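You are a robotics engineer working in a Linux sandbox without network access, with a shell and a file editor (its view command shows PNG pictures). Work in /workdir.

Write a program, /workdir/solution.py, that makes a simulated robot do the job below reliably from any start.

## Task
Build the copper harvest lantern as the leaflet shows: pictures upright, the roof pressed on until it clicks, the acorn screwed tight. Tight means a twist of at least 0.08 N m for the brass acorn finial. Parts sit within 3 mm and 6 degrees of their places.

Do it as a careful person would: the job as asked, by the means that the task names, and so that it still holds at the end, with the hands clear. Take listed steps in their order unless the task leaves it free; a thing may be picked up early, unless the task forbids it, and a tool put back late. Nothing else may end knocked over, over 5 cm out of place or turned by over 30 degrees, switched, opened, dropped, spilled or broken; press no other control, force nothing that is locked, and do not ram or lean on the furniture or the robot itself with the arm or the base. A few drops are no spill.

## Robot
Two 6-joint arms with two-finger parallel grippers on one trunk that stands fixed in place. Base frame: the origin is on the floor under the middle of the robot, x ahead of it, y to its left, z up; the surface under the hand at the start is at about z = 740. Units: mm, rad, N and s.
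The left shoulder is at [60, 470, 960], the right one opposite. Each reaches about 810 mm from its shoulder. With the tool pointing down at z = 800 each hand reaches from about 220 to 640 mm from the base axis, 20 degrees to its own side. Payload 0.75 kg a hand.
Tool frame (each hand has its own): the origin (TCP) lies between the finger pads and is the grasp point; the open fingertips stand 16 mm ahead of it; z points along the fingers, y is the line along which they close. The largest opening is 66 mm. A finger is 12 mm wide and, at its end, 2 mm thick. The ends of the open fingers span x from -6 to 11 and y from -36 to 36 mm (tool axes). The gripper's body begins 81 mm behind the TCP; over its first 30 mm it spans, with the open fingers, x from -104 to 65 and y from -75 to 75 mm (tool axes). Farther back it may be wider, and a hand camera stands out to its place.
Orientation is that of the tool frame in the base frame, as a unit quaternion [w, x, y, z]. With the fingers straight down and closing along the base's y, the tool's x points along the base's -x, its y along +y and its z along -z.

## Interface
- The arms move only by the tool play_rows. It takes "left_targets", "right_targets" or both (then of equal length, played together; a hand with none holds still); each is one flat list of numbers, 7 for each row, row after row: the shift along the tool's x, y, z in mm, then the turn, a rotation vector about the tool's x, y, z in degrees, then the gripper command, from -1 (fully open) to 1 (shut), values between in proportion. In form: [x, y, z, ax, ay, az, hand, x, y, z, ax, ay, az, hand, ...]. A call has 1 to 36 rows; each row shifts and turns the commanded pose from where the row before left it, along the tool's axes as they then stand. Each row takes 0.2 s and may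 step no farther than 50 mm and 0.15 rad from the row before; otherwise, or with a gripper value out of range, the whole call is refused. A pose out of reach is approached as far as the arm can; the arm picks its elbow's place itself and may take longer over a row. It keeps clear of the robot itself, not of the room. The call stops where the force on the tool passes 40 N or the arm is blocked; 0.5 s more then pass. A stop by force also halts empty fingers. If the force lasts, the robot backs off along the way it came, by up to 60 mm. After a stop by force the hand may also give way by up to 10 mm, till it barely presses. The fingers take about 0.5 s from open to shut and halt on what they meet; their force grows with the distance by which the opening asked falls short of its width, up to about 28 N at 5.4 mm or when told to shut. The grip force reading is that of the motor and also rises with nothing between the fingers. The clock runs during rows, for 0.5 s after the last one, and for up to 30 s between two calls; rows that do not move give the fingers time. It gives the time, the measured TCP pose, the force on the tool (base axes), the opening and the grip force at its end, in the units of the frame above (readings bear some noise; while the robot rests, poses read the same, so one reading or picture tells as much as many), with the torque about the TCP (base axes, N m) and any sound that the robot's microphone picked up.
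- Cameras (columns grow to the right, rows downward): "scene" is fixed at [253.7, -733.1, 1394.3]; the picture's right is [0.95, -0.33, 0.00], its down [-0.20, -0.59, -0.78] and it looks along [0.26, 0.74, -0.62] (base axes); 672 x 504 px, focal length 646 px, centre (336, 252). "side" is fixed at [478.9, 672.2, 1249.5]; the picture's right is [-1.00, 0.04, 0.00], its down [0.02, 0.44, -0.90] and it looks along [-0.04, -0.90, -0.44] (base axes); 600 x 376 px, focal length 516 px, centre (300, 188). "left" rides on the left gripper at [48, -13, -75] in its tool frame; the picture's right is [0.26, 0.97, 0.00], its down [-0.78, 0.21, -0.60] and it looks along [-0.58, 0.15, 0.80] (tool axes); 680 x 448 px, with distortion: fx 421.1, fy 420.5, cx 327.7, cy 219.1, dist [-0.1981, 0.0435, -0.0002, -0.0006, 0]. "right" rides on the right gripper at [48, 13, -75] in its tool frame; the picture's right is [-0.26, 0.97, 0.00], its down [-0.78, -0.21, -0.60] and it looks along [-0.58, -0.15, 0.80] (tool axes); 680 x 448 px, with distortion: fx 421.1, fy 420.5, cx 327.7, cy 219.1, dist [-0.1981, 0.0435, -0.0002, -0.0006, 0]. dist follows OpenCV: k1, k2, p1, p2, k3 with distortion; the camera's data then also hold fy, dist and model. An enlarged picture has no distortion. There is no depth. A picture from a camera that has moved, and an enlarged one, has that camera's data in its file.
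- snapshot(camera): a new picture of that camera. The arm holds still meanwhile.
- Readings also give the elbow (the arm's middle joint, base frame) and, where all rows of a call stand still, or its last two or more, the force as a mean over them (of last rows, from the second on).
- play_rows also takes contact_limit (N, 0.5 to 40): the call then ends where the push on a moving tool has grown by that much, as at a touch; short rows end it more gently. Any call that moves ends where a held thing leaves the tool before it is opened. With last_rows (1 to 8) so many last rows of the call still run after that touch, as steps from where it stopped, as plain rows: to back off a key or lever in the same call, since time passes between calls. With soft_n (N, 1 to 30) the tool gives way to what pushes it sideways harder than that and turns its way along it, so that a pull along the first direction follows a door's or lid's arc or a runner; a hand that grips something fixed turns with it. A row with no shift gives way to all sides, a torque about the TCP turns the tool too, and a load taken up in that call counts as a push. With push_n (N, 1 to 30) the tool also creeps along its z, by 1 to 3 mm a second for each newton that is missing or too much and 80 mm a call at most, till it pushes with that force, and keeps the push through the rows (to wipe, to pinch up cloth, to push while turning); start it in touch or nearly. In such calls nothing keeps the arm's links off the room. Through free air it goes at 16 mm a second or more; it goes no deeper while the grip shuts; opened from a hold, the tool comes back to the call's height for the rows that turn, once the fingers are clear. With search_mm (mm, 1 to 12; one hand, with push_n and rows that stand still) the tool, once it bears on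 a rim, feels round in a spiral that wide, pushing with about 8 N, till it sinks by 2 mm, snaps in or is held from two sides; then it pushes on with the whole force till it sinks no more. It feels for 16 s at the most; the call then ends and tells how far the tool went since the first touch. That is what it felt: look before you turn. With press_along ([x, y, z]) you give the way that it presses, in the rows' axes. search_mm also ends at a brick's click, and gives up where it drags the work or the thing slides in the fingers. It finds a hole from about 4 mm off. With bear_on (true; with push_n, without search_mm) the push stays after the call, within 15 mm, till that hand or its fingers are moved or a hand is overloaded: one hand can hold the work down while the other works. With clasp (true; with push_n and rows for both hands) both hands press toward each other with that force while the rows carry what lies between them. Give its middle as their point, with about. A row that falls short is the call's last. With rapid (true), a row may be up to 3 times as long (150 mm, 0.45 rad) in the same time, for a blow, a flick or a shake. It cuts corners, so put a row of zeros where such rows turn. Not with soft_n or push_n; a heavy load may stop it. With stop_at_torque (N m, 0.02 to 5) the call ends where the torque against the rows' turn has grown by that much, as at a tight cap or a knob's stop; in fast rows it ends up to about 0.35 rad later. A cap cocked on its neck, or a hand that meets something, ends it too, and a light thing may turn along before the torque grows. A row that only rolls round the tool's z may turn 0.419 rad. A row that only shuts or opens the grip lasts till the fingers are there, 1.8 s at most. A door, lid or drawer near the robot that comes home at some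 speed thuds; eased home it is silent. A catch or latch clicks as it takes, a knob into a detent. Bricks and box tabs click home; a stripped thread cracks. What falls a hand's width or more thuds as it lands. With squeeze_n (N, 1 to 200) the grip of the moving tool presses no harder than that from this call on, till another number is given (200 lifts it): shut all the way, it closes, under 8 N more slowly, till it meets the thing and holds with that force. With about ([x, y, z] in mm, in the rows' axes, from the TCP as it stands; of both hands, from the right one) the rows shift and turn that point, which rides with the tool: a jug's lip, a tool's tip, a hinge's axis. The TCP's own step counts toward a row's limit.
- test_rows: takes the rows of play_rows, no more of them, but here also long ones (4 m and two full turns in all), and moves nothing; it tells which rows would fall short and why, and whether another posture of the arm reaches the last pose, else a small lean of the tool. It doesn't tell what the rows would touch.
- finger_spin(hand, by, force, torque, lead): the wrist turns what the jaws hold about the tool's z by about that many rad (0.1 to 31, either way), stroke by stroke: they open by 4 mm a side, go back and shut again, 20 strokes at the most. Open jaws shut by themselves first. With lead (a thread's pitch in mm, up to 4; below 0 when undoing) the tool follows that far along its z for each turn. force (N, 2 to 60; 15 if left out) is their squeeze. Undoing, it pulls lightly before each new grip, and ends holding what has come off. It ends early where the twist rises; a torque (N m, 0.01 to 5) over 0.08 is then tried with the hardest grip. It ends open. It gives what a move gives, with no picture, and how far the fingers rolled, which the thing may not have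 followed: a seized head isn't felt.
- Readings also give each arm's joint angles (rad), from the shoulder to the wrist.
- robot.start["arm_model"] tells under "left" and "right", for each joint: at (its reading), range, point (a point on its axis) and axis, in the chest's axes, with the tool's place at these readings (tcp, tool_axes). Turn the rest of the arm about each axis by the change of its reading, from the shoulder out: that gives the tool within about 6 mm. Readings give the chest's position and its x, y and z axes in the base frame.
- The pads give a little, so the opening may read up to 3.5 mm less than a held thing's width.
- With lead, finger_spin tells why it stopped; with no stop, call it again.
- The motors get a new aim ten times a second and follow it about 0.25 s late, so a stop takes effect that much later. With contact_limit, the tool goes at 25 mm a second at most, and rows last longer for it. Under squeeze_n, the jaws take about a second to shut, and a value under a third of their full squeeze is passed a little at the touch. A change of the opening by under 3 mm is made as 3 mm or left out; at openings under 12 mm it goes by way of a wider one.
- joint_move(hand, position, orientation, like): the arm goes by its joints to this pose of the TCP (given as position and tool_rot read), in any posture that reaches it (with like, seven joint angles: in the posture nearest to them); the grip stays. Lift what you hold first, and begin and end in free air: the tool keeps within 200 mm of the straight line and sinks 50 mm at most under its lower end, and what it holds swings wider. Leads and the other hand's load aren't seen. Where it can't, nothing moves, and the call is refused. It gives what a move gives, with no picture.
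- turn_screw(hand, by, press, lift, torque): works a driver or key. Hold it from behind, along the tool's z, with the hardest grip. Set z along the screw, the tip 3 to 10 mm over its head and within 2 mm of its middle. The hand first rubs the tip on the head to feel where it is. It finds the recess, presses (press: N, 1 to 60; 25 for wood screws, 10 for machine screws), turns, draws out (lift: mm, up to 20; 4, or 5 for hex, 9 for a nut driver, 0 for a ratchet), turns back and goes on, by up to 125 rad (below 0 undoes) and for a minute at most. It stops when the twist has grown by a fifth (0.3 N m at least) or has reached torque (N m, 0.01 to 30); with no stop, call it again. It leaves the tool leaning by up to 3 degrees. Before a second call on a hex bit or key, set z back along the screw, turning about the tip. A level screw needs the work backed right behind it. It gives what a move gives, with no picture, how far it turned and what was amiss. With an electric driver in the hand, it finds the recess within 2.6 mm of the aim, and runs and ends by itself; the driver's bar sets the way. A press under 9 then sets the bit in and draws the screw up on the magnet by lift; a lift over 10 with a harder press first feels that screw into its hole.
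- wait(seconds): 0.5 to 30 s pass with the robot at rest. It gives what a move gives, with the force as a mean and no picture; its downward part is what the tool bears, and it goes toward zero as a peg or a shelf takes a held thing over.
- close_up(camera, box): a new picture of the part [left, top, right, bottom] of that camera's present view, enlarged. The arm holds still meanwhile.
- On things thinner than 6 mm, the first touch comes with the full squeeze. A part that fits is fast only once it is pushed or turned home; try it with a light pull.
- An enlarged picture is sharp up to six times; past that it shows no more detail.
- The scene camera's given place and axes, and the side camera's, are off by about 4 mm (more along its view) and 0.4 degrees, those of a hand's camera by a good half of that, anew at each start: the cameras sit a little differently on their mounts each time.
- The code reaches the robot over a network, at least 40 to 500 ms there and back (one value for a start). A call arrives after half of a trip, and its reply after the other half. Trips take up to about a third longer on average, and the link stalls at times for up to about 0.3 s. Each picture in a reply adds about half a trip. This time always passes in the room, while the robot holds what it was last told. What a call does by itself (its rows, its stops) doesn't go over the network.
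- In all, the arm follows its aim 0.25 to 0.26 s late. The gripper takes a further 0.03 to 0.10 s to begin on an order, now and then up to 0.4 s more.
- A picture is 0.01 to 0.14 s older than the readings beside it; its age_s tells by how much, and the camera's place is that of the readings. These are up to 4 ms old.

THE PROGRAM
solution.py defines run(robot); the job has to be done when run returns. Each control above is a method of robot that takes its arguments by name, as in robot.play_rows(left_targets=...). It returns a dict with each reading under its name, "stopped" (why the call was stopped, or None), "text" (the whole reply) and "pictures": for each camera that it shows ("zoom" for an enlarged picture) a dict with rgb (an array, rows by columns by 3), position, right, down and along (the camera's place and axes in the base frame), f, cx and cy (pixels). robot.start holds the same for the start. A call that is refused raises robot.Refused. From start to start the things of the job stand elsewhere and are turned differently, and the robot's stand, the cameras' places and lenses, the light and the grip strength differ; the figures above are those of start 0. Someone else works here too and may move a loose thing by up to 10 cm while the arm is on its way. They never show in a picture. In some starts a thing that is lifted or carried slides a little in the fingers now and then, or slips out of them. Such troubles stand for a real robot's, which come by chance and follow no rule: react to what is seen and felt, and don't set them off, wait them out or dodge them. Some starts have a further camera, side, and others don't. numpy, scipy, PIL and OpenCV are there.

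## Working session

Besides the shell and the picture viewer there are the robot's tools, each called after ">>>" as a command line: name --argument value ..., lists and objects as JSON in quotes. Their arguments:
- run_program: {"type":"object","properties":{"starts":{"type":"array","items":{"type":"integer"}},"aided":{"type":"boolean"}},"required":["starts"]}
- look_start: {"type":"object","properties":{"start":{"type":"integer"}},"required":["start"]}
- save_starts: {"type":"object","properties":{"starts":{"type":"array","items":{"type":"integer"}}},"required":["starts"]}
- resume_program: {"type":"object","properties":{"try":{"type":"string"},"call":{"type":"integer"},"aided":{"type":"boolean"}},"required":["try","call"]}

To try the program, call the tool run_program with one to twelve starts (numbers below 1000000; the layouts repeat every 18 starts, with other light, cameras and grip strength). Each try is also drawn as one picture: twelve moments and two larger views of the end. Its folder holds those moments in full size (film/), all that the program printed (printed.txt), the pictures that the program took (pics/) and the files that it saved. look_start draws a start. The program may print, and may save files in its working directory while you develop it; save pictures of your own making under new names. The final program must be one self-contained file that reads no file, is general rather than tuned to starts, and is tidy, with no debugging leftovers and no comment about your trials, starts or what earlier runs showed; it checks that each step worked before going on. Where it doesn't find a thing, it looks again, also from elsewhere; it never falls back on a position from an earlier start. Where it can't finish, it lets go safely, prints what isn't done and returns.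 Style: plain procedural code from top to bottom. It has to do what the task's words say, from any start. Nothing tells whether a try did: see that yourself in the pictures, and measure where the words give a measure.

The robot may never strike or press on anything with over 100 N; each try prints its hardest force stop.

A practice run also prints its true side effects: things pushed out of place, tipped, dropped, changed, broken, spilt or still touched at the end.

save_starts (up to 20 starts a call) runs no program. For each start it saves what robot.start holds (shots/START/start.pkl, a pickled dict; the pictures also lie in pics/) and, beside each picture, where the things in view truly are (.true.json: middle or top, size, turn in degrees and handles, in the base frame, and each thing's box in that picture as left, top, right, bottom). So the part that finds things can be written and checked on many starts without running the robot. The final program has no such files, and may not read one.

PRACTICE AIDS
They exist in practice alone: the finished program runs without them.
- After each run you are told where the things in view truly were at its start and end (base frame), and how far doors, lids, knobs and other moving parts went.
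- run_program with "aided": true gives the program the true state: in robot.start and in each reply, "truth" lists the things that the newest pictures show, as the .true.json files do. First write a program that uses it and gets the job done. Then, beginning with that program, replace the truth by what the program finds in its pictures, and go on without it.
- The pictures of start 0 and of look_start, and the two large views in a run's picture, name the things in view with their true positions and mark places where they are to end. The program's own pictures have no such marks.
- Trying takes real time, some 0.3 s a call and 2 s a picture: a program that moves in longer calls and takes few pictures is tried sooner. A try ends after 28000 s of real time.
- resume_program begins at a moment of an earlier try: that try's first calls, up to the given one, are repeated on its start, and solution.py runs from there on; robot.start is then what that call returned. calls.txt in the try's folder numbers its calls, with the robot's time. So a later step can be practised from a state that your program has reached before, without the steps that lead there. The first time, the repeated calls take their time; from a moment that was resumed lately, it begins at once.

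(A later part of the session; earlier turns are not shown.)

```bash
cd /workdir && cat src/30* src/40*
```

```text
# ---------------------------------------------------------------- shapes

BASE_TOP, COLLAR_TOP, POST_TOP = 16.0, 21.6, 128.0
PANE_HEIGHT, SLOT_FLOOR, SLOTS = 110.0, 8.0, (-57, -19, 19, 57)
PANE_HALF = {"wide": 44.3, "narrow": 32.3}
CHIMNEY_TOP, STUD_TOP = 56.2, 65.0
VOXEL, AURA = 2.0, 40.0


def solid(corners):
    """A convex solid: its face planes, and its edges with the normals on both sides."""
    corners = np.array(corners, float)
    hull = ConvexHull(corners)
    faces = hull.equations
    edges = [(*corners[np.delete(hull.simplices[f], k)], faces[f, :3], faces[g, :3])
             for f, near in enumerate(hull.neighbors) for k, g in enumerate(near)
             if g > f and faces[f, :3] @ faces[g, :3] < 0.99999]
    low, high = corners.min(0), corners.max(0)
    return Record(planes=faces[np.unique(faces.round(4), axis=0, return_index=True)[1]], edges=edges,
                  corners=corners, low=low, high=high, centre=(low + high) / 2, radius=length(high - low) / 2)


def block(xs, ys, zs, chamfer=(0, 0)):
    """A box whose top may be drawn in by a chamfer (inset, height)."""
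    levels = ((zs[0], 0), (zs[1] - chamfer[1], 0), (zs[1], chamfer[0]))
    return solid([(x, y, z) for z, inset in levels
                  for x in (min(xs) + inset, max(xs) - inset) for y in (min(ys) + inset, max(ys) - inset)])


def lathe(profile, sides=40, sector=(0, 2 * np.pi)):
    return solid([(r * np.cos(a), r * np.sin(a), z) for r, z in profile for a in np.linspace(*sector, sides + 1)])


def hoop(profile, sides=28):
    return [lathe(profile, 1, 2 * np.pi * np.array([k, k + 1]) / sides) for k in range(sides)]


def depth(one, points):
    """How far each point lies outside a solid; below zero inside."""
    return (points @ one.planes[:, :3].T + one.planes[:, 3]).max(-1)


def edge_points(solids, spacing=2.5):
    """Points along those edges of the solids that are edges of their union too."""
    rows = []
    for owner, one in enumerate(solids):
        for a, b, first, second in one.edges:
            count = max(1, round(length(b - a) / spacing))
            rows += [(*(a + (b - a) * t), *unit(b - a), *first, *second, length(b - a) / count / spacing, owner)
                     for t in (np.arange(count) + 0.5) / count]
    points, along, first, second, weight, owners = np.split(np.array(rows), [3, 6, 9, 12, 13], axis=1)
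    cosine = (first * second).sum(1, keepdims=True)

    def covered(normal, other, height):
        probes = points + 0.3 * unit(other - cosine * normal) + height * normal
        return np.any([(depth(one, probes) < 0) & (owners[:, 0] != k) for k, one in enumerate(solids)], axis=0)

    past_first, past_second = covered(first, second, -0.1), covered(second, first, -0.1)
    keep = ((covered(first, second, 0.1) | ~past_first) & (covered(second, first, 0.1) | ~past_second)
            & ~(past_first & past_second))
    first, second = np.where(past_second[:, None], second, first), np.where(past_first[:, None], first, second)
    return Record(points=points[keep], along=along[keep], first=first[keep], second=second[keep],
                  weight=np.minimum(weight[keep, 0], 1), sharp=cosine[keep, 0] < 0.8)


def thinned(points, spacing):
    return points[np.unique(np.floor(points / spacing), axis=0, return_index=True)[1]]


def make_shape(solids, colour, turns, rests=(np.eye(4),), filling=()):
    """A thing's shape: edges to match, a field of distances, and points in its body and on its skin.

    It looks the same in so many turns about its axis (0 if round), and lies on a table in its rests.
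    """
    bulk = solids + list(filling)
    low, high = np.min([s.low for s in bulk], axis=0), np.max([s.high for s in bulk], axis=0)
    corner = VOXEL * np.floor((low - AURA) / VOXEL)
    grid = np.stack(np.meshgrid(*[np.arange(a, b + AURA, VOXEL) for a, b in zip(corner, high)], indexing="ij"), -1)
    full = np.zeros(grid.shape[:3], bool)
    for one in bulk:
        box = tuple(slice(int(a), int(b) + 2) for a, b in zip((one.low - corner) / VOXEL, (one.high - corner) / VOXEL))
        full[box] |= depth(one, grid[box]) < 0.8
    field = ndimage.distance_transform_edt(~full, VOXEL) - ndimage.distance_transform_edt(full, VOXEL) + VOXEL * full
    skin = grid[full & ~ndimage.binary_erosion(full)]
    return Record(solids=solids, bulk=bulk, edges=edge_points(solids), colour=np.array(colour), turns=turns,
                  rests=rests, low=low, high=high, centre=(low + high) / 2, radius=length(high - low) / 2,
                  corner=corner, field=field.astype(np.float32), skin=thinned(skin, 6), body=grid[full])


def frame_solids():
    arc = [(1 - np.cos(a), 1 - np.sin(a)) for a in np.radians([0, 30, 60, 90])]
    solids = [solid([(a * (62 - 2.6 * max(i, u)), b * (50 - 2.6 * max(i, v)), z) for a in SIGNS for b in SIGNS
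                     for u, v in ((0, 0.6), (0.6, 0)) for i, j in arc for z in (2.6 * j, BASE_TOP - 2.6 * j)])]
    for a, b in product(SIGNS, SIGNS):
        for xs, ys in (((45.7, 55), (33.7, 43)), ((41.1, 45.7), (38.4, 43)),
                       ((50.4, 55), (29.1, 33.7)), ((41.1, 45.7), (29.1, 33.7))):
            solids.append(block(a * np.array(xs), b * np.array(ys), (BASE_TOP, POST_TOP), (0.85, 4)))
    return solids + hoop([(r, z) for r in (20.8, 24.6) for z in (BASE_TOP, COLLAR_TOP)])


def roof_solids():
    levels = ((59.5, 47.5, 0), (59.5, 47.5, 9.8), (18.2, 18.2, 33.3))
    return [solid([(a * x, b * y, z) for x, y, z in levels for a in SIGNS for b in SIGNS]),
            block((-17.6, 17.6), (-17.6, 17.6), (32.3, CHIMNEY_TOP)),
            lathe([(2.4, CHIMNEY_TOP), (2.4, STUD_TOP)], 12)]


def holder_solids():
    ys = [-75] + [y + side for y in SLOTS for side in (-2.7, 2.7)] + [75]
    return [block((-55, 55), (-75, 75), (0, SLOT_FLOOR))] + [
        block((-55, 55), rib, (SLOT_FLOOR, 24)) for rib in zip(ys[::2], ys[1::2])]


def pane_shape(half):
    top, faces = PANE_HEIGHT, (-1.8, 1.8)
    border = [block(xs, faces, zs) for xs, zs in (((-half, 7 - half), (0, top)), ((half - 7, half), (0, top)),
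                                                  ((7 - half, half - 7), (0, 7)), ((7 - half, half - 7), (top - 7, top)))]
    return make_shape(border, (-0.6, 0.42, 0.42), 2, [shift(y=top / 2, z=1.8) @ spin(x=np.pi / 2)],
                      [block((7 - half, half - 7), (-0.9, 0.9), (7, top - 7))])


def loaded_holder():
    """A stand-in for the holder while its panes are not known yet: narrow and wide ones in turn."""
    panes = [block((-half, half), (y - 1.8, y + 1.8), (SLOT_FLOOR, SLOT_FLOOR + PANE_HEIGHT))
             for y, half in zip(SLOTS, 2 * sorted(PANE_HALF.values()))]
    return make_shape(holder_solids() + panes, (-0.5, 0.33, 0.4), 1)


def make_shapes():
    """Colours are brightness, red over green and green over blue, as logarithms against the table."""
    upright = np.eye(4)
    candle = [lathe([(20, 0), (20, 72.5)]), lathe([(1.5, 71.5), (5, 81), (3.5, 87.5), (0, 94.5)], 16)]
    ring = hoop([(28.3, 2.1), (28.3, 9.6), (25.3, 11.6), (22.4, 9.6), (22.4, 2.1), (25.3, 0.1)])
    acorn = [lathe([(10, 0), (13.25, 2.3), (13.25, 12.3)], 24),
             lathe([(12, 12.3), (12, 17), (10.4, 25.2), (5.7, 31), (0, 36.2)], 24)]
    return {"frame": make_shape(frame_solids(), (-0.93, 0.36, 0.27), 2),
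            "roof": make_shape(roof_solids(), (-0.7, 0.57, 0.47), 2),
            "holder": make_shape(holder_solids(), (-0.4, 0.24, 0.38), 2), "loaded holder": loaded_holder(),
            "candle": make_shape(candle, (-0.1, 0.12, 0.23), 0, [upright, shift(-36, 0, 20) @ spin(y=np.pi / 2)]),
            "ring": make_shape(ring, (-0.9, 0.33, 0.1), 0),
            "acorn": make_shape(acorn, (-0.55, 0.26, 0.88), 0, [shift(-17, 0, 14.3) @ spin(y=1.69), upright]),
            "wide": pane_shape(PANE_HALF["wide"]), "narrow": pane_shape(PANE_HALF["narrow"])}


SHAPES = make_shapes()


def new_thing(name, kind, place, where="table"):
    """Where a thing is: on the "table", in the "holder", in a "hand" or in the "lantern"."""
    return Record(name=name, kind=kind, shape=SHAPES[kind], pose=place, where=where, astray=False, seat=None)


def moved(thing, place):
    """A stand-in for the thing at another pose."""
    return Record(**{**vars(thing), "pose": place})


def middle(thing):
    return carry(thing.pose, thing.shape.centre)


def riders(thing):
    """The things that move along with this one."""
    place = {"frame": "lantern", "holder": "holder"}.get(thing.kind)
    return [other for other in things.values() if other.where == place]


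# ---------------------------------------------------------------- pictures

VIEW_PLAY = ([0.4] * 3, [0.001] * 3)
ON_TABLE = ([8, 8, 0.3], [0.002, 0.002, 0.15])
GOOD, FAIR = 0.62, 0.5


def camera_pose(view, error=None):
    camera = view.camera
    error = camera.error.value if error is None else error
    if camera.name not in arms:
        return view.given @ motion(error)
    return tool_pose(camera, view.q, error) @ motion(error[12:]) @ camera.mount


def pixels(view, points):
    seen = (points - view.pose[:3, 3]) @ view.pose[:3, :3]
    return seen[..., :2] / np.maximum(seen[..., 2:], 1) * view.focal + view.centre


def in_picture(view, spots, border=4):
    return ((spots > border) & (spots < view.size - 1 - border)).all(-1)


def sample(image, spots):
    spots = np.atleast_3d(spots.astype(np.float32).T).T
    return cv2.remap(image, spots[..., 0], spots[..., 1], cv2.INTER_LINEAR, borderMode=cv2.BORDER_REPLICATE)


def table_colour(view, logs):
    """The colour of the table: what is bright and cool among the pixels where the table must be."""
    spots = pixels(view, np.array(list(product(range(230, 680, 8), range(-450, 550, 8), [TABLE]))))
    seen = sample(logs, spots[in_picture(view, spots)])[0]
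    seen = seen[seen.mean(1) > np.percentile(seen.mean(1), 92) - 0.45]
    warmth = seen[:, 0] - seen[:, 2]
    return np.median(seen[warmth <= np.percentile(warmth, 60)], axis=0)


def make_view(name, picture):
    """A picture without distortion, with its colours taken against the table's, and its camera."""
    camera = cameras[name]
    rgb = np.asarray(picture["rgb"], np.float32)
    view = Record(camera=camera, given=picture_pose(picture), play=unknown(*VIEW_PLAY), size=np.array(rgb.shape[1::-1]),
                  focal=np.array([picture["f"], picture.get("fy", picture["f"])]),
                  centre=np.array([picture["cx"], picture["cy"]]) - 0.5)
    if "dist" in picture:
        lens = np.array([[view.focal[0], 0, view.centre[0]], [0, view.focal[1], view.centre[1]], [0, 0, 1]])
        rgb = cv2.undistort(rgb, lens, np.array(picture["dist"], float))
    if name in arms:
        view.q = read_joints(camera, inverse(camera.offset) @ view.given @ inverse(camera.mount))
    view.pose = camera_pose(view)
    view.rgb = cv2.GaussianBlur(rgb, (0, 0), 0.8) + 12
    logs = np.log(view.rgb)
    if camera.table is None:
        camera.table, camera.wide = table_colour(view, logs), view
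    view.tint = cv2.transform(logs - camera.table, np.array([[1 / 3] * 3, [1, -1, 0], [0, 1, -1]]))
    view.warmth = view.tint[..., 1] + view.tint[..., 2]
    view.robot = ((view.tint[..., 0] < -0.7) & (view.warmth < 0.3)).astype(np.float32)
    blur = max(1.2, 1.8 * view.focal[0] / length(view.pose[:3, 3] - (420, 0, TABLE)))
    cooling = -blur * np.dstack(np.gradient(cv2.GaussianBlur(view.warmth * (1 - view.robot), (0, 0), blur))[::-1])
    view.cooling = (cooling / (length(cooling)[..., None] + 0.05)).astype(np.float32)
    return view


def snapshot(name):
    return make_view(name, robot.snapshot(camera=name)["pictures"][name])


def present_view(name):
    """A camera's whole field of view as it is placed now, without a picture."""
    wide = cameras[name].wide
    view = Record(camera=wide.camera, given=wide.given, q=arms[name].q if name in arms else None,
                  focal=wide.focal, centre=wide.centre, size=wide.size)
    view.pose = camera_pose(view)
    return view


def close_up(name, points, margin=25):
    """An enlarged picture that shows these points with a margin in mm."""
    view = present_view(name)
    spots = pixels(view, points)
    reach = margin * view.focal[0] / length(points.mean(0) - view.pose[:3, 3])
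    box = np.r_[np.clip(spots.min(0) - reach, 0, view.size - 60), np.clip(spots.max(0) + reach, 60, view.size)]
    box[2:] = np.maximum(box[2:], box[:2] + 60)
    return make_view(name, robot.close_up(camera=name, box=box.round().astype(int).tolist())["pictures"]["zoom"])


# ---------------------------------------------------------------- fitting shapes to edges

def hidden(solids, eye, points, beyond=-0.4):
    """Which lines of sight from the eye to the points, and so far beyond, pass through a solid."""
    rays, ends = unit(points - eye), length(points - eye) + beyond
    result = np.zeros(len(points), bool)
    for one in solids:
        centre = one.centre - eye
        near = np.nonzero(~result & (centre @ centre - (rays @ centre) ** 2 < one.radius ** 2))[0]
        if len(near):
            rate = rays[near] @ one.planes[:, :3].T + 1e-12
            meet = -(one.planes[:, :3] @ eye + one.planes[:, 3] + 0.05) / rate
            result[near] = (np.where(rate < 0, meet, 0).max(1)
                            < np.minimum(np.where(rate > 0, meet, np.inf).min(1), ends[near]))
    return result


def hidden_by(others, eye, points, beyond=-0.4):
    result = np.zeros(len(points), bool)
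    rays = unit(points - eye)
    for other in others:
        centre = middle(other) - eye
        near = np.nonzero(~result & (centre @ centre - (rays @ centre) ** 2 < other.shape.radius ** 2))[0]
        if len(near):
            back = inverse(other.pose)
            result[near] = hidden(other.shape.bulk, carry(back, eye), carry(back, points[near]), beyond)
    return result


def others_than(thing):
    return [other for other in things.values() if other.name != thing.name]


def outline(view, thing):
    """The thing's edge points that the view should show, with their normals in the picture."""
    edges, solids = thing.shape.edges, thing.shape.bulk
    eye = carry(inverse(thing.pose), view.pose[:3, 3])
    rays = unit(eye - edges.points)
    first, second = (rays * edges.first).sum(1), (rays * edges.second).sum(1)
    rim = (first > 0) != (second > 0)
    points = carry(thing.pose, edges.points)
    index = np.nonzero((rim | ((first > 0.1) & (second > 0.1) & edges.sharp))
                       & in_picture(view, pixels(view, points)))[0]
    index = index[::1 + len(index) // 900]
    outward = edges.first + edges.second
    index = index[~hidden(solids, eye, edges.points[index] + 0.1 * outward[index])]
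    index = index[~hidden_by(others_than(thing), view.pose[:3, 3], points[index])]
    rays, outward = rays[index], outward[index]
    across = np.cross(edges.along[index], rays)
    weight = edges.weight[index] * length(across)
    across = unit(np.where(edges.sharp[index, None], across * np.sign((across * outward).sum(1))[:, None],
                           outward - (outward * rays).sum(1)[:, None] * rays))
    outer = rim[index] & ~hidden(solids, eye, edges.points[index] + 1.5 * across, 2000)
    return Record(view=view, thing=thing, points=edges.points[index], outer=outer, weight=weight,
                  normals=unit((across @ thing.pose[:3, :3].T @ view.pose[:3, :3])[:, :2]),
                  scale=view.focal[0] / length(eye - thing.shape.centre))


def match(view, thing, reach):
    """Seeks each edge point along its normal, up to reach mm away; None if too little shows.

    From afar only the outer edges count, where the thing's warm colour gives way to a cooler one.
    """
    found = outline(view, thing)
    if len(found.points) < 8:
        return None
    spots, normals = pixels(view, carry(thing.pose, found.points)), found.normals
    found.weight = found.weight * (sample(view.robot, spots - normals * max(2, found.scale))[0] < 0.5)
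    span = int(np.ceil(max(2, reach * found.scale)))
    steps = np.arange(-span - 2, span + 3)
    lines = spots[:, None] + steps[:, None] * normals[:, None]
    sideways = normals[:, None, ::-1] * [-1.5, 1.5]
    colours = (sample(view.rgb, lines - sideways) + sample(view.rgb, lines) + sample(view.rgb, lines + sideways)) / 3
    rise = length(colours[:, 2:] - colours[:, :-2]) / 2 / colours.mean((1, 2))[:, None]
    if reach > 2.5:
        warmth = np.log(colours[..., 0] / colours[..., 2])
        cooling = (warmth[:, :-2] - warmth[:, 2:]) / 2
        rise = np.where(cooling > 0.012, np.minimum(rise, 6 * cooling), 0) * found.outer[:, None]
    peaks = (rise[:, 1:-1] >= rise[:, :-2]) & (rise[:, 1:-1] > rise[:, 2:])
    merit = peaks * np.sqrt(rise[:, 1:-1]) * np.exp(-(steps[2:-2] / span) ** 2)
    best = merit.argmax(1)
    before, top, after = (rise[np.arange(len(best)), best + k] for k in range(3))
    found.offsets = steps[2:-2][best] + np.clip((before - after) / np.minimum(2 * (before + after) - 4 * top, -1e-9), -0.5, 0.5)
    found.spots = spots + found.offsets[:, None] * normals
    found.strength = (merit.max(1) > 0) * np.clip((top - 0.02) / 0.05, 0, 1)
    found.reach = reach
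    return found


def loosen(thing, sigma=ON_TABLE, pivot=None):
    """Lets the next fit move the thing, by about sigma along and about the axes of the pivot."""
    thing.play = unknown(*sigma)
    thing.pivot = pose(middle(thing)) if pivot is None else pivot
    thing.prior = inverse(thing.pivot) @ thing.pose
    return thing


def adjust(matches, loose, calibrate=False):
    """One step of least squares on the loose things, the views and, if asked, the calibration."""
    views = list({id(m.view): m.view for m in matches}.values())
    unknowns = [item.play for item in loose + views] + [c.error for c in cameras.values() if calibrate]
    ends = np.cumsum([len(u.sigma) for u in unknowns])
    columns = {id(u): np.arange(end - len(u.sigma), end) for u, end in zip(unknowns, ends)}
    firmness = np.concatenate([1 / u.sigma ** 2 for u in unknowns])
    chains = {}
    for view in views:
        firmness[columns[id(view.play)]] /= 1 + np.sum((view.play.value / view.play.sigma) ** 2) / 30
        chains[id(view)] = chain = np.zeros((6, ends[-1]))
        chain[:, columns[id(view.play)]] = np.eye(6)
        if calibrate:
            error, here = view.camera.error, camera_pose(view)
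            chain[:, columns[id(error)]] = slopes(lambda e: between(here, camera_pose(view, e)), error.value)
    normal, pull = np.diag(firmness), firmness * np.concatenate([u.value for u in unknowns])
    for m in matches:
        view, thing = m.view, m.thing
        seen = carry(inverse(view.pose) @ thing.pose, m.points)
        miss = ((seen[:, :2] / seen[:, 2:] * view.focal + view.centre - m.spots) * m.normals).sum(1)
        gain = m.normals * view.focal / seen[:, 2:]
        gain = np.c_[gain, -(gain * seen[:, :2]).sum(1) / seen[:, 2]]
        rows, chain = -np.c_[gain, np.cross(seen, gain)], chains[id(view)]
        if any(thing is other for other in loose):
            to_pivot = inverse(thing.pivot) @ view.pose
            gain = gain @ to_pivot[:3, :3].T
            rows = np.c_[rows, gain, np.cross(carry(to_pivot, seen), gain)]
            chain = np.r_[chain, np.eye(ends[-1])[columns[id(thing.play)]]]
        noise = max(0.5, 0.25 * m.scale)
        weight = m.weight * m.strength / (1 + (miss / max(1.5 * noise, 0.4 * m.reach * m.scale)) ** 2) ** 2 / (8 * noise ** 2)
        normal += chain.T @ (rows.T @ (rows * weight[:, None])) @ chain
        pull += chain.T @ (rows.T @ (weight * miss))
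    step = np.linalg.solve(normal, pull)
    for u in unknowns:
        u.value = u.value - step[columns[id(u)]]
    for thing in loose:
        thing.pose = thing.pivot @ motion(thing.play.value) @ thing.prior
    for view in views:
        view.pose = camera_pose(view) @ motion(view.play.value)


def match_all(views, shown, reach):
    matches = (match(view, thing, reach) for view in views for thing in shown)
    return [m for m in matches if m is not None]


def fit(views, loose, fixed=(), reaches=(6, 4, 2.5, 1.5, 1.2)):
    """Moves the loose things onto the edges in the views; the fixed ones only steady the views."""
    for reach in reaches:
        matches = match_all(views, [*loose, *fixed], reach)
        for _ in range(2 if matches else 0):
            adjust(matches, loose)


def agreement(views, shown):
    """The share of the things' outer edges in sight that the pictures bear out."""
    hits, total = 0.0, 6.0
    for m in match_all(views, shown, 2.6):
        weight = m.weight * m.outer
        hits += (weight * np.minimum(2 * m.strength, 1))[np.abs(m.offsets) < max(1.0, 0.8 * m.scale)].sum()
        total += weight.sum()
    return hits / total


def evidence(views, thing):
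    """How many of the thing's edge points, inner ones too, lie on edges in the views, and how many show."""
    hits, total = 0.0, 6.0
    for m in match_all(views, [thing], 1.2):
        hits += (m.weight * np.minimum(2 * m.strength, 1))[np.abs(m.offsets) < max(0.8, 0.5 * m.scale)].sum()
        total += m.weight.sum()
    return hits, total


def support(views, thing):
    hits, total = evidence(views, thing)
    return hits / total


def showing(views, thing):
    """How well the views show a thing: by its outer edges against the table, or by all its edges."""
    return max(agreement(views, [thing]), support(views, thing))


# ---------------------------------------------------------------- finding things

CELL = 4.0
AREA_X, AREA_Y = np.arange(188, 740, CELL), np.arange(-460, 560, CELL)


def plane_map(view, image, z):
    """The image laid onto the level plane at this height, a pixel for each cell of the area."""
    cells = np.array([[0, CELL, AREA_X[0]], [CELL, 0, AREA_Y[0]], [0, 0, z]]) - np.outer(view.pose[:3, 3], [0, 0, 1])
    lens = np.array([[view.focal[0], 0, view.centre[0]], [0, view.focal[1], view.centre[1]], [0, 0, 1]])
    warp = lens @ view.pose[:3, :3].T @ cells
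    laid = cv2.warpPerspective(image, warp, (len(AREA_Y), len(AREA_X)), flags=cv2.INTER_LINEAR | cv2.WARP_INVERSE_MAP)
    ahead = warp[2, 0] * np.arange(len(AREA_Y)) + warp[2, 1] * np.arange(len(AREA_X))[:, None] + warp[2, 2] > 30
    return laid * ahead[..., None]


def likeness(view, thing):
    """For each pixel, how far it speaks for the thing (-1 to 1), and whether it could show it."""
    def near(colour, spread):
        return np.exp(-0.5 * (((view.tint - np.float32(colour)) / np.float32(spread)) ** 2).sum(-1))
    own = near(thing.shape.colour, (0.4, 0.12, 0.17))
    share = own / (own + 3 * near((-0.15, 0, 0), (0.35, 0.05, 0.06)) + 0.06)
    free = 1 - view.robot
    for other in others_than(thing):
        for one in other.shape.bulk:
            corners = pixels(view, carry(other.pose, one.corners))
            if in_picture(view, corners, -300).all():
                cv2.fillConvexPoly(free, cv2.convexHull(corners.round().astype(np.int32)), 0)
    return np.dstack([(2 * share - 1) * free, free]).astype(np.float32)


def likely_places(thing, views, count=7):
    """The poses on the table at which most of the thing's body would show its colour."""
    shape, images, levels, guesses = thing.shape, [likeness(view, thing) for view in views], {}, []
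    body = shape.body[np.random.default_rng(0).choice(len(shape.body), 60)]
    body = np.r_[body, shape.skin[::max(1, len(shape.skin) // 40)]]
    for rest in shape.rests:
        round_one = shape.turns == 0 and rest[2, 2] > 0.9
        for yaw in np.radians([0] if round_one else np.arange(0, 360 / max(shape.turns, 1), 10)):
            score = 0
            for x, y, z in carry(spin(z=yaw) @ rest, body):
                z = 6 * round(z / 6)
                if z not in levels:
                    both = sum(plane_map(view, image, TABLE + z) for view, image in zip(views, images))
                    levels[z] = np.pad(both[..., 0] / (both[..., 1] + 0.2 + 0.15 * len(views)), 30, constant_values=-1)
                i, j = 30 + round(x / CELL), 30 + round(y / CELL)
                score = score + levels[z][i:i + len(AREA_X), j:j + len(AREA_Y)]
            for i, j in np.argwhere((score == ndimage.maximum_filter(score, 7)) & (score > -0.2 * len(body)) & (score != 0)):
                guesses.append((score[i, j], on_table(AREA_X[i], AREA_Y[j], yaw) @ rest))
    places = []
    for _, place in sorted(guesses, key=lambda guess: -guess[0])[:400]:
        if not any(alike(shape, place, other, 14, 0.45) for other in places):
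            places.append(place)
    return places[:count]


def gap_between(shape, a, b):
    """By how many mm and rad two poses of a shape differ, leaving its symmetry aside."""
    distance = length(carry(a, shape.centre) - carry(b, shape.centre))
    if shape.turns == 0:
        return distance, np.arccos(np.clip(a[:3, 2] @ b[:3, 2], -1, 1))
    return distance, min(length(between(a @ spin(z=yaw), b)[3:]) for yaw in (0, np.pi)[:shape.turns])


def alike(shape, a, b, distance, angle):
    gap = gap_between(shape, a, b)
    return gap[0] < distance and gap[1] < angle


def best_views(thing, views, count=3):
    """The views that show the most of the thing, in the most detail."""
    def merit(view):
        points = carry(thing.pose, thing.shape.skin[::1 + len(thing.shape.skin) // 40])
        spots, eye = pixels(view, points), view.pose[:3, 3]
        clear = in_picture(view, spots) & (sample(view.robot, spots)[0] < 0.5) & ~hidden_by(others_than(thing), eye, points)
        return clear.mean() ** 2 * view.focal[0] / length(middle(thing) - eye)
    return sorted(views, key=merit, reverse=True)[:count]


def outer_edges(view, thing, most=150):
    """An even sample of the thing's outer edge points in the room, and their normals in the view."""
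    found = outline(view, thing)
    chance = found.weight * found.outer
    keep = np.random.default_rng(0).random(len(chance)) < chance * most / max(most, chance.sum())
    return carry(thing.pose, found.points[keep]), found.normals[keep]


def nudge(thing, views, step):
    """Shifts and turns a thing on the table to where its warm colour ends along its outline."""
    centre, shifts = middle(thing), step * np.array(list(product(range(-4, 5), range(-4, 5), [0])))
    upright_round = thing.shape.turns == 0 and thing.pose[2, 2] > 0.9
    yaws = np.zeros(1) if upright_round else np.arange(-4, 5) * min(0.13, step / thing.shape.radius * 1.5)
    scores = np.zeros((len(yaws), len(shifts))) - 0.001 * length(shifts) - 0.01 * np.abs(yaws)[:, None]
    for view in views:
        points, normals = outer_edges(view, thing)
        for k, yaw in enumerate(yaws if len(points) > 4 else []):
            moved = carry(spin(z=yaw), points - centre) + centre + shifts[:, None]
            scores[k] += (sample(view.cooling, pixels(view, moved)) * normals).sum((1, 2))
    k, i = np.unravel_index(scores.argmax(), scores.shape)
    thing.pose = pose(centre + shifts[i]) @ spin(z=yaws[k]) @ pose(-centre) @ thing.pose


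def copy_of(view, slack=1):
    """A view that a trial fit may shift, by so many times its usual play, without harm to the original."""
    return Record(**{**vars(view), "play": Record(value=view.play.value, sigma=slack * view.play.sigma)})


def try_places(thing, places, views, sigma=ON_TABLE, pivot=None, reaches=(4, 3, 2, 1.5)):
    """Fits the thing from each of these poses; gives the best agreement and its pose."""
    results = [(0.0, thing.pose)]
    apart = [other for other in others_than(thing) if not other.astray and pivot is None]
    for place in places:
        trial = moved(thing, place)
        copies = [copy_of(view, 2) for view in best_views(trial, views)]
        for step in (3.5, 1.5) if pivot is None else ():
            nudge(trial, copies, step)
        fit(copies, [loosen(trial, sigma, pivot)], reaches=reaches)
        if distance_to(apart, np.maximum(carry(trial.pose, trial.shape.skin), (-np.inf, -np.inf, TABLE + 8))) > -5:
            results.append((agreement(copies, [trial]), trial.pose))
    return max(results, key=lambda result: result[0])


def find(name, kind, views, least=FAIR):
    """Seeks a thing all over the table and notes it if it is there."""
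    thing = new_thing(name, kind, np.eye(4))
    quality, thing.pose = try_places(thing, likely_places(thing, views), views)
    if quality > least:
        things[name] = thing
    return quality > least
```

```bash
cd /workdir && cat src/50* src/60*
```

```text
# ---------------------------------------------------------------- keeping clear

PLATFORM_FRONT, PLATFORM_TOP, LEAFLET_FOOT = 187.0, 838.0, 685.0
RAISED = np.array([0, -0.3, 1.75, 0, 1.7, 0])
PACE, CLEAR = 42, 22.0


def hull_points(sections, spacing):
    """Points on the skin of a body, given its cross-sections as z, x from, x to, y from, y to."""
    points = []
    for a, b in zip(np.array(sections, float), np.array(sections[1:], float)):
        for t in np.linspace(0, 1, int(abs(b[0] - a[0]) / spacing) + 2):
            z, *box = a + (b - a) * t
            xs, ys = (np.linspace(low, high, int((high - low) / spacing) + 2) for low, high in (box[:2], box[2:]))
            points += [(x, y, z) for x in xs for y in ys if t in (0, 1) or x in xs[[0, -1]] or y in ys[[0, -1]]]
    return np.array(points)


FINGER = hull_points([(16, -3, 9, 0, 3), (0, -7, 14, 0, 8), (-24, -14, 20, 1, 15),
                      (-48, -28, 28, 4, 26), (-75, -30, 30, 4, 29)], 7)
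HAND_BODY = np.vstack([hull_points([(-75, -30, 30, -78, 78), (-105, -30, 30, -78, 78)], 11),
                       hull_points([(-70, 40, 64, -25, 25), (-100, 30, 64, -25, 25)], 11),
                       hull_points([(-90, -104, -45, -28, 28), (-140, -104, -30, -28, 28)], 14),
                       hull_points([(-105, -35, 45, -45, 45), (-240, -40, 40, -45, 45)], 22)])
HAND_BALLS = np.array([(0, 0, -160, 50), (0, 45, -90, 42), (0, -45, -90, 42), (-75, 0, -112, 45), (50, 0, -84, 28)])


def hand_points(opening):
    finger = FINGER + (0, opening / 2, 0)
    return np.vstack([finger, finger * (1, -1, 1), HAND_BODY])


def arm_balls(arm, q, opening=WIDEST):
    """Balls that cover the arm: their centres and radii."""
    elbow, wrist, _ = links(arm, q)
    chain = [arm.shoulder - (0, 0, 120), arm.shoulder, elbow, wrist]
    hand = np.vstack([HAND_BALLS] + [(2, side * (opening / 2 + out), z, radius) for side in SIGNS
                                     for out, z, radius in ((3, 5, 12), (8, -20, 19), (15, -50, 28))])
    centres = [np.linspace(a, b, 7) for a, b in zip(chain, chain[1:])] + [carry(tool_pose(arm, q), hand[:, :3])]
    return np.vstack(centres), np.r_[[42] * 21, hand[:, 3]]


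def blocked(balls, eye, points):
    """Which lines of sight from the eye to the points pass through one of the balls."""
    centres, radii = balls[0] - eye, balls[1]
    along = np.clip(unit(points - eye) @ centres.T, 0, length(points - eye)[:, None])
    return (length(unit(points - eye)[:, None] * along[..., None] - centres) < radii).any(1)


def behind_platform(eye, points):
    """Which lines of sight from the eye to the points meet the robot's platform."""
    share = (PLATFORM_FRONT - eye[0]) / (points[:, 0] - eye[0])
    return (eye[0] < PLATFORM_FRONT) & (eye[2] + share * (points[:, 2] - eye[2]) < PLATFORM_TOP)


def distance_to(others, points):
    """The least distance of the points from these things, up to AURA."""
    least = AURA
    for other in others:
        shape = other.shape
        near = points[length(points - middle(other)) < shape.radius + least]
        cells = np.rint((carry(inverse(other.pose), near) - shape.corner) / VOXEL).astype(int)
        cells = cells[((cells >= 0) & (cells < shape.field.shape)).all(1)]
        least = shape.field[tuple(cells.T)].min(initial=least)
    return least


def distance_to_furniture(points):
    """The least distance of the points from the robot's platform and from the leaning leaflet."""
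    x, _, z = points.T
    return min(np.maximum(x - PLATFORM_FRONT, z - PLATFORM_TOP).min(), (LEAFLET_FOOT + 0.45 * (z - TABLE) - x).min())


def standing():
    return [thing for thing in things.values() if thing.where != "hand"]


def hand_clearance(tool, opening, others):
    points = carry(tool, hand_points(opening))
    return min(distance_to(others, points), distance_to_furniture(points), points[:, 2].min() - TABLE + 4)


def arm_gap(arm, q, other_q):
    (ours, our_radii), (theirs, their_radii) = arm_balls(arm, q, arm.asked), arm_balls(arm.other, other_q, arm.other.asked)
    return (length(ours[:, None] - theirs) - our_radii[:, None] - their_radii).min()


def clearance(arm, q):
    """How far the arm, with what it holds, keeps from everything in this posture."""
    tool = tool_pose(arm, q)
    others = [thing for thing in things.values() if thing is not arm.load]
    least = min(hand_clearance(tool, max(arm.asked, arm.opening), others), arm_gap(arm, q, arm.other.q))
    if arm.load is not None:
        points = carry(tool @ arm.load.held, arm.load.shape.skin)
        least = min(least, distance_to(others, points), distance_to_furniture(points), points[:, 2].min() - TABLE)
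    return least


def raised(q, share):
    """The posture with the arm drawn up by a share of the way, and the wrist following."""
    step = share * (RAISED - q) * (0, 1, 1, 0, 0, 0)
    step[4] = -step.sum()
    return np.clip(q + step, LOWEST, HIGHEST)


def route(arm, goal):
    """Joint readings along a clear way to the goal, or None."""
    start, halfway = arm.q, (arm.q + goal) / 2
    ends = [(tool_pose(arm, q)[:3, 3], min(CLEAR, clearance(arm, q) - 1.5)) for q in (start, goal)]

    def clear(a, b):
        for q in swing(arm, a, b, 22):
            place = tool_pose(arm, q)[:3, 3]
            if clearance(arm, q) < min([CLEAR] + [room + 0.12 * length(place - end) for end, room in ends]):
                return False
        return True

    def lifted(q, step):
        return np.clip(joints_for(arm, pose(step) @ tool_pose(arm, q)), LOWEST, HIGHEST)

    ways = [[]] + [[raised(halfway, share)] for share in (0.25, 0.5)]
    ways += [[raised(start, a), raised(goal, b)] for a, b in ((0.15, 0.15), (0.4, 0.15), (0.15, 0.4), (0.5, 0.5), (1, 1))]
    for _ in range(60):
        leave, arrive = (lifted(q, chance.normal((0, 0, 90), 35)) for q in (start, goal))
        ways.append([leave, *(raised(q + chance.normal(0, 0.15, 6), chance.random()) for q in (leave, arrive)), arrive])
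    for way in ways:
        legs = list(zip([start] + way, way + [goal]))
        if all(clear(a, b) for a, b in legs):
            return [q for a, b in legs for q in swing(arm, a, b, PACE)]
    return None


def travel(arm, goal):
    """Takes the arm to a posture by a clear way, after moving the other arm off if need be."""
    if arm.adrift:
        regain_aim(arm)
    path = route(arm, goal) if arm_gap(arm, goal, arm.other.q) > 15 else None
    if path is None and not at_rest(arm.other) and arm.other.load is None:
        go_to_rest(arm.other)
        path = route(arm, goal)
    if path is None:
        raise Trouble(f"the {arm.name} arm finds no clear way")
    expect_free(follow(arm, path))


def has_lost(arm):
    return arm.load is not None and arm.opening < max(1.5, arm.load.width - 4)


def expect_free(reply):
    if reply["stopped"]:
        raise Trouble(f"a move was stopped: {reply['stopped']}")
    for arm in arms.values():
        if has_lost(arm):
            raise Trouble(f"the {arm.load.name} has left the fingers")


def at_rest(arm):
    return np.abs(arm.q - arm.rest).max() < 0.1


def go_to_rest(arm):
    if not at_rest(arm):
        path = route(arm, arm.rest)
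        if path is None:
            raise Trouble(f"the {arm.name} arm finds no clear way back")
        expect_free(follow(arm, path))


def choose_rest(arm):
    """The posture, out of the way, in which the arm hides the least from the fixed cameras."""
    area = np.array(list(product(range(230, 660, 60), range(-350, 480, 60), (TABLE, TABLE + 130))))
    choices = [np.r_[turn, lean, fold, 0, 1.7, 0] for turn in (-1.0, -1.5, -0.5) for lean, fold in ((-0.3, 1.75), (-0.9, 1.9))]
    return min(choices, key=lambda q: sum((3 if name == "scene" else 1) * blocked(arm_balls(arm, q), camera.eye, area).sum()
                                          for name, camera in cameras.items() if name not in arms))


# ---------------------------------------------------------------- survey and calibration

SURVEY = np.array([[1.38, 1.0, 0.53, -1.1, 2.01, -1.78], [1.1, -0.56, 2.29, -0.71, 0.83, -1.06],
                   [0.05, -0.13, 2.26, 1.01, 1.28, -0.33], [0.09, 0.71, 1.11, 1.01, 2.09, -0.07],
                   [1.29, 0.8, 0.7, -0.3, 1.61, 1.77], [0.06, 0.69, 1.04, 0.88, 1.43, 2.45]])
TURNS = (0.0, -0.25, 0.25)
PARTS = ("frame", "roof", "candle", "ring", "acorn")
IN_SLOT = ([6, 0.6, 0.4], [0.05, 0.004, 0.015])
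IN_SEAT = ([3, 3, 2], [0.01, 0.01, 0.05])


def fixed_cameras():
    return [name for name in cameras if name not in arms]


def line_up(view):
    """Turns and shifts the view of an uncalibrated camera onto the things known so far."""
    points, normals = (np.vstack(parts) for parts in zip(*[outer_edges(view, thing) for thing in things.values()]))
    if len(points) < 40:
        return False
    spots, trials = pixels(view, points) - view.centre, []
    span, roll_span = (27, 3) if view.camera.name in arms else (8, 0)
    shifts = 3 * np.array(list(product(range(-span, span + 1), repeat=2)))
    for roll in np.radians(3 * np.arange(-roll_span, roll_span + 1)):
        seen = sample(view.cooling, shifts[:, None] + spots @ spin(z=roll)[:2, :2] + view.centre)
        score = (seen * normals).sum((1, 2))
        across, down = shifts[score.argmax()] / view.focal
        trials.append((score.max(), between(np.eye(4), spin(z=roll) @ spin(down, -across))))
    view.play = unknown([12] * 3, [0.1] * 3)
    view.play.value = max(trials, key=lambda trial: trial[0])[1]
    view.pose = camera_pose(view) @ motion(view.play.value)
    fit([view], [], list(things.values()), (12, 8, 5, 3, 3))
    return agreement([view], things.values()) > 0.45


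def loosen_resting(thing):
    if thing.where == "holder":
        return loosen(thing, IN_SLOT, thing.pose)
    return loosen(thing, IN_SEAT if thing.where == "lantern" else ON_TABLE)


def find_panes(views):
    """Tells which slot of the holder has which kind of pane, and how each pane stands in it."""
    slots = {f"slot {k}": things["holder"].pose @ shift(0, y, SLOT_FLOOR) for k, y in enumerate(SLOTS)}
    things.update({name: new_thing(name, "narrow", place, "holder") for name, place in slots.items()})
    trials = [{kind: try_places(new_thing(name, kind, place), [place], views, IN_SLOT, place) for kind in PANE_HALF}
              for name, place in slots.items()]
    trials.sort(key=lambda trial: trial["narrow"][0] - trial["wide"][0])
    for name in slots:
        del things[name]
    for trial, (kind, order) in zip(trials, product(PANE_HALF, ("first", "second"))):
        name = f"{order} {kind} pane"
        things[name] = new_thing(name, kind, trial[kind][1], "holder")


def calibrate(views, reaches):
    loose = [loosen_resting(thing) for thing in things.values()]
    for reach in reaches:
        matches = match_all(views, loose, reach)
        for _ in range(2):
            adjust(matches, loose, calibrate=True)


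def find_holder(views):
    """Finds the holder together with its panes."""
    if find("holder", "loaded holder", views, 0.45):
        things["holder"] = new_thing("holder", "holder", things["holder"].pose)
        find_panes(views)


def first_calibration(views):
    """Lines each view up with the large things, which show best, and calibrates roughly on them."""
    lined_up = []
    for view in views:
        if things and not line_up(view):
            continue
        if view.camera.name not in arms and len(things) < 2:
            for name, kind, least in (("frame", "frame", 0.7), ("holder", "loaded holder", 0.52), ("roof", "roof", 0.8)):
                if name not in things:
                    find(name, kind, [view], least)
        if things:
            lined_up.append(view)
    loose = [loosen(thing) for thing in things.values()]
    for slack in (20, 10, 4, 2, 1) if things else ():
        matches = match_all(lined_up, loose, 3)
        for view in lined_up:
            view.play.sigma = slack * np.hstack(VIEW_PLAY)
        for _ in range(2):
            adjust(matches, loose, calibrate=True)


def settle_survey(views):
    first_calibration(views)
    for view in views:
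        view.play, view.pose = unknown(*VIEW_PLAY), camera_pose(view)
    calibrate(views, (8, 5, 3))
    things.pop("holder", None)
    find_holder(views)
    for kind in PARTS:
        if kind not in things or agreement(best_views(things[kind], views), [things[kind]]) < GOOD:
            things.pop(kind, None)
            find(kind, kind, views)
    calibrate(views, (2.5, 1.5, 1.2))


def look_around(turn=0.0):
    """Pictures of the table from the fixed cameras and, from many sides, from the free hands."""
    free = [arm for arm in arms.values() if arm.load is None]
    for arm in free:
        go_to_rest(arm)
    views = [snapshot(name) for name in fixed_cameras()]
    for arm in free:
        for q in SURVEY + (turn, 0, 0, 0, 0, 0):
            path = route(arm, q) if clearance(arm, q) > CLEAR else None
            if path:
                expect_free(follow(arm, path))
                views.append(snapshot(arm.name))
        go_to_rest(arm)
    return views


def survey():
    """Finds all the things and calibrates the arms on them."""
    for arm in arms.values():
        arm.rest = choose_rest(arm)
        high = np.r_[arm.q[0], RAISED[1:]]
        expect_free(follow(arm, swing(arm, arm.q, high, PACE) + swing(arm, high, arm.rest, PACE)))
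        regain_aim(arm)
    views = []
    for turn in TURNS:
        views += look_around(turn)
        settle_survey(views)
        missing = [kind for kind in (*PARTS, "holder") if kind not in things]
        if not missing:
            things["holder"].home = things["holder"].pose
            return
        things.clear()
    raise Trouble(f"not found: {', '.join(missing)}")
```

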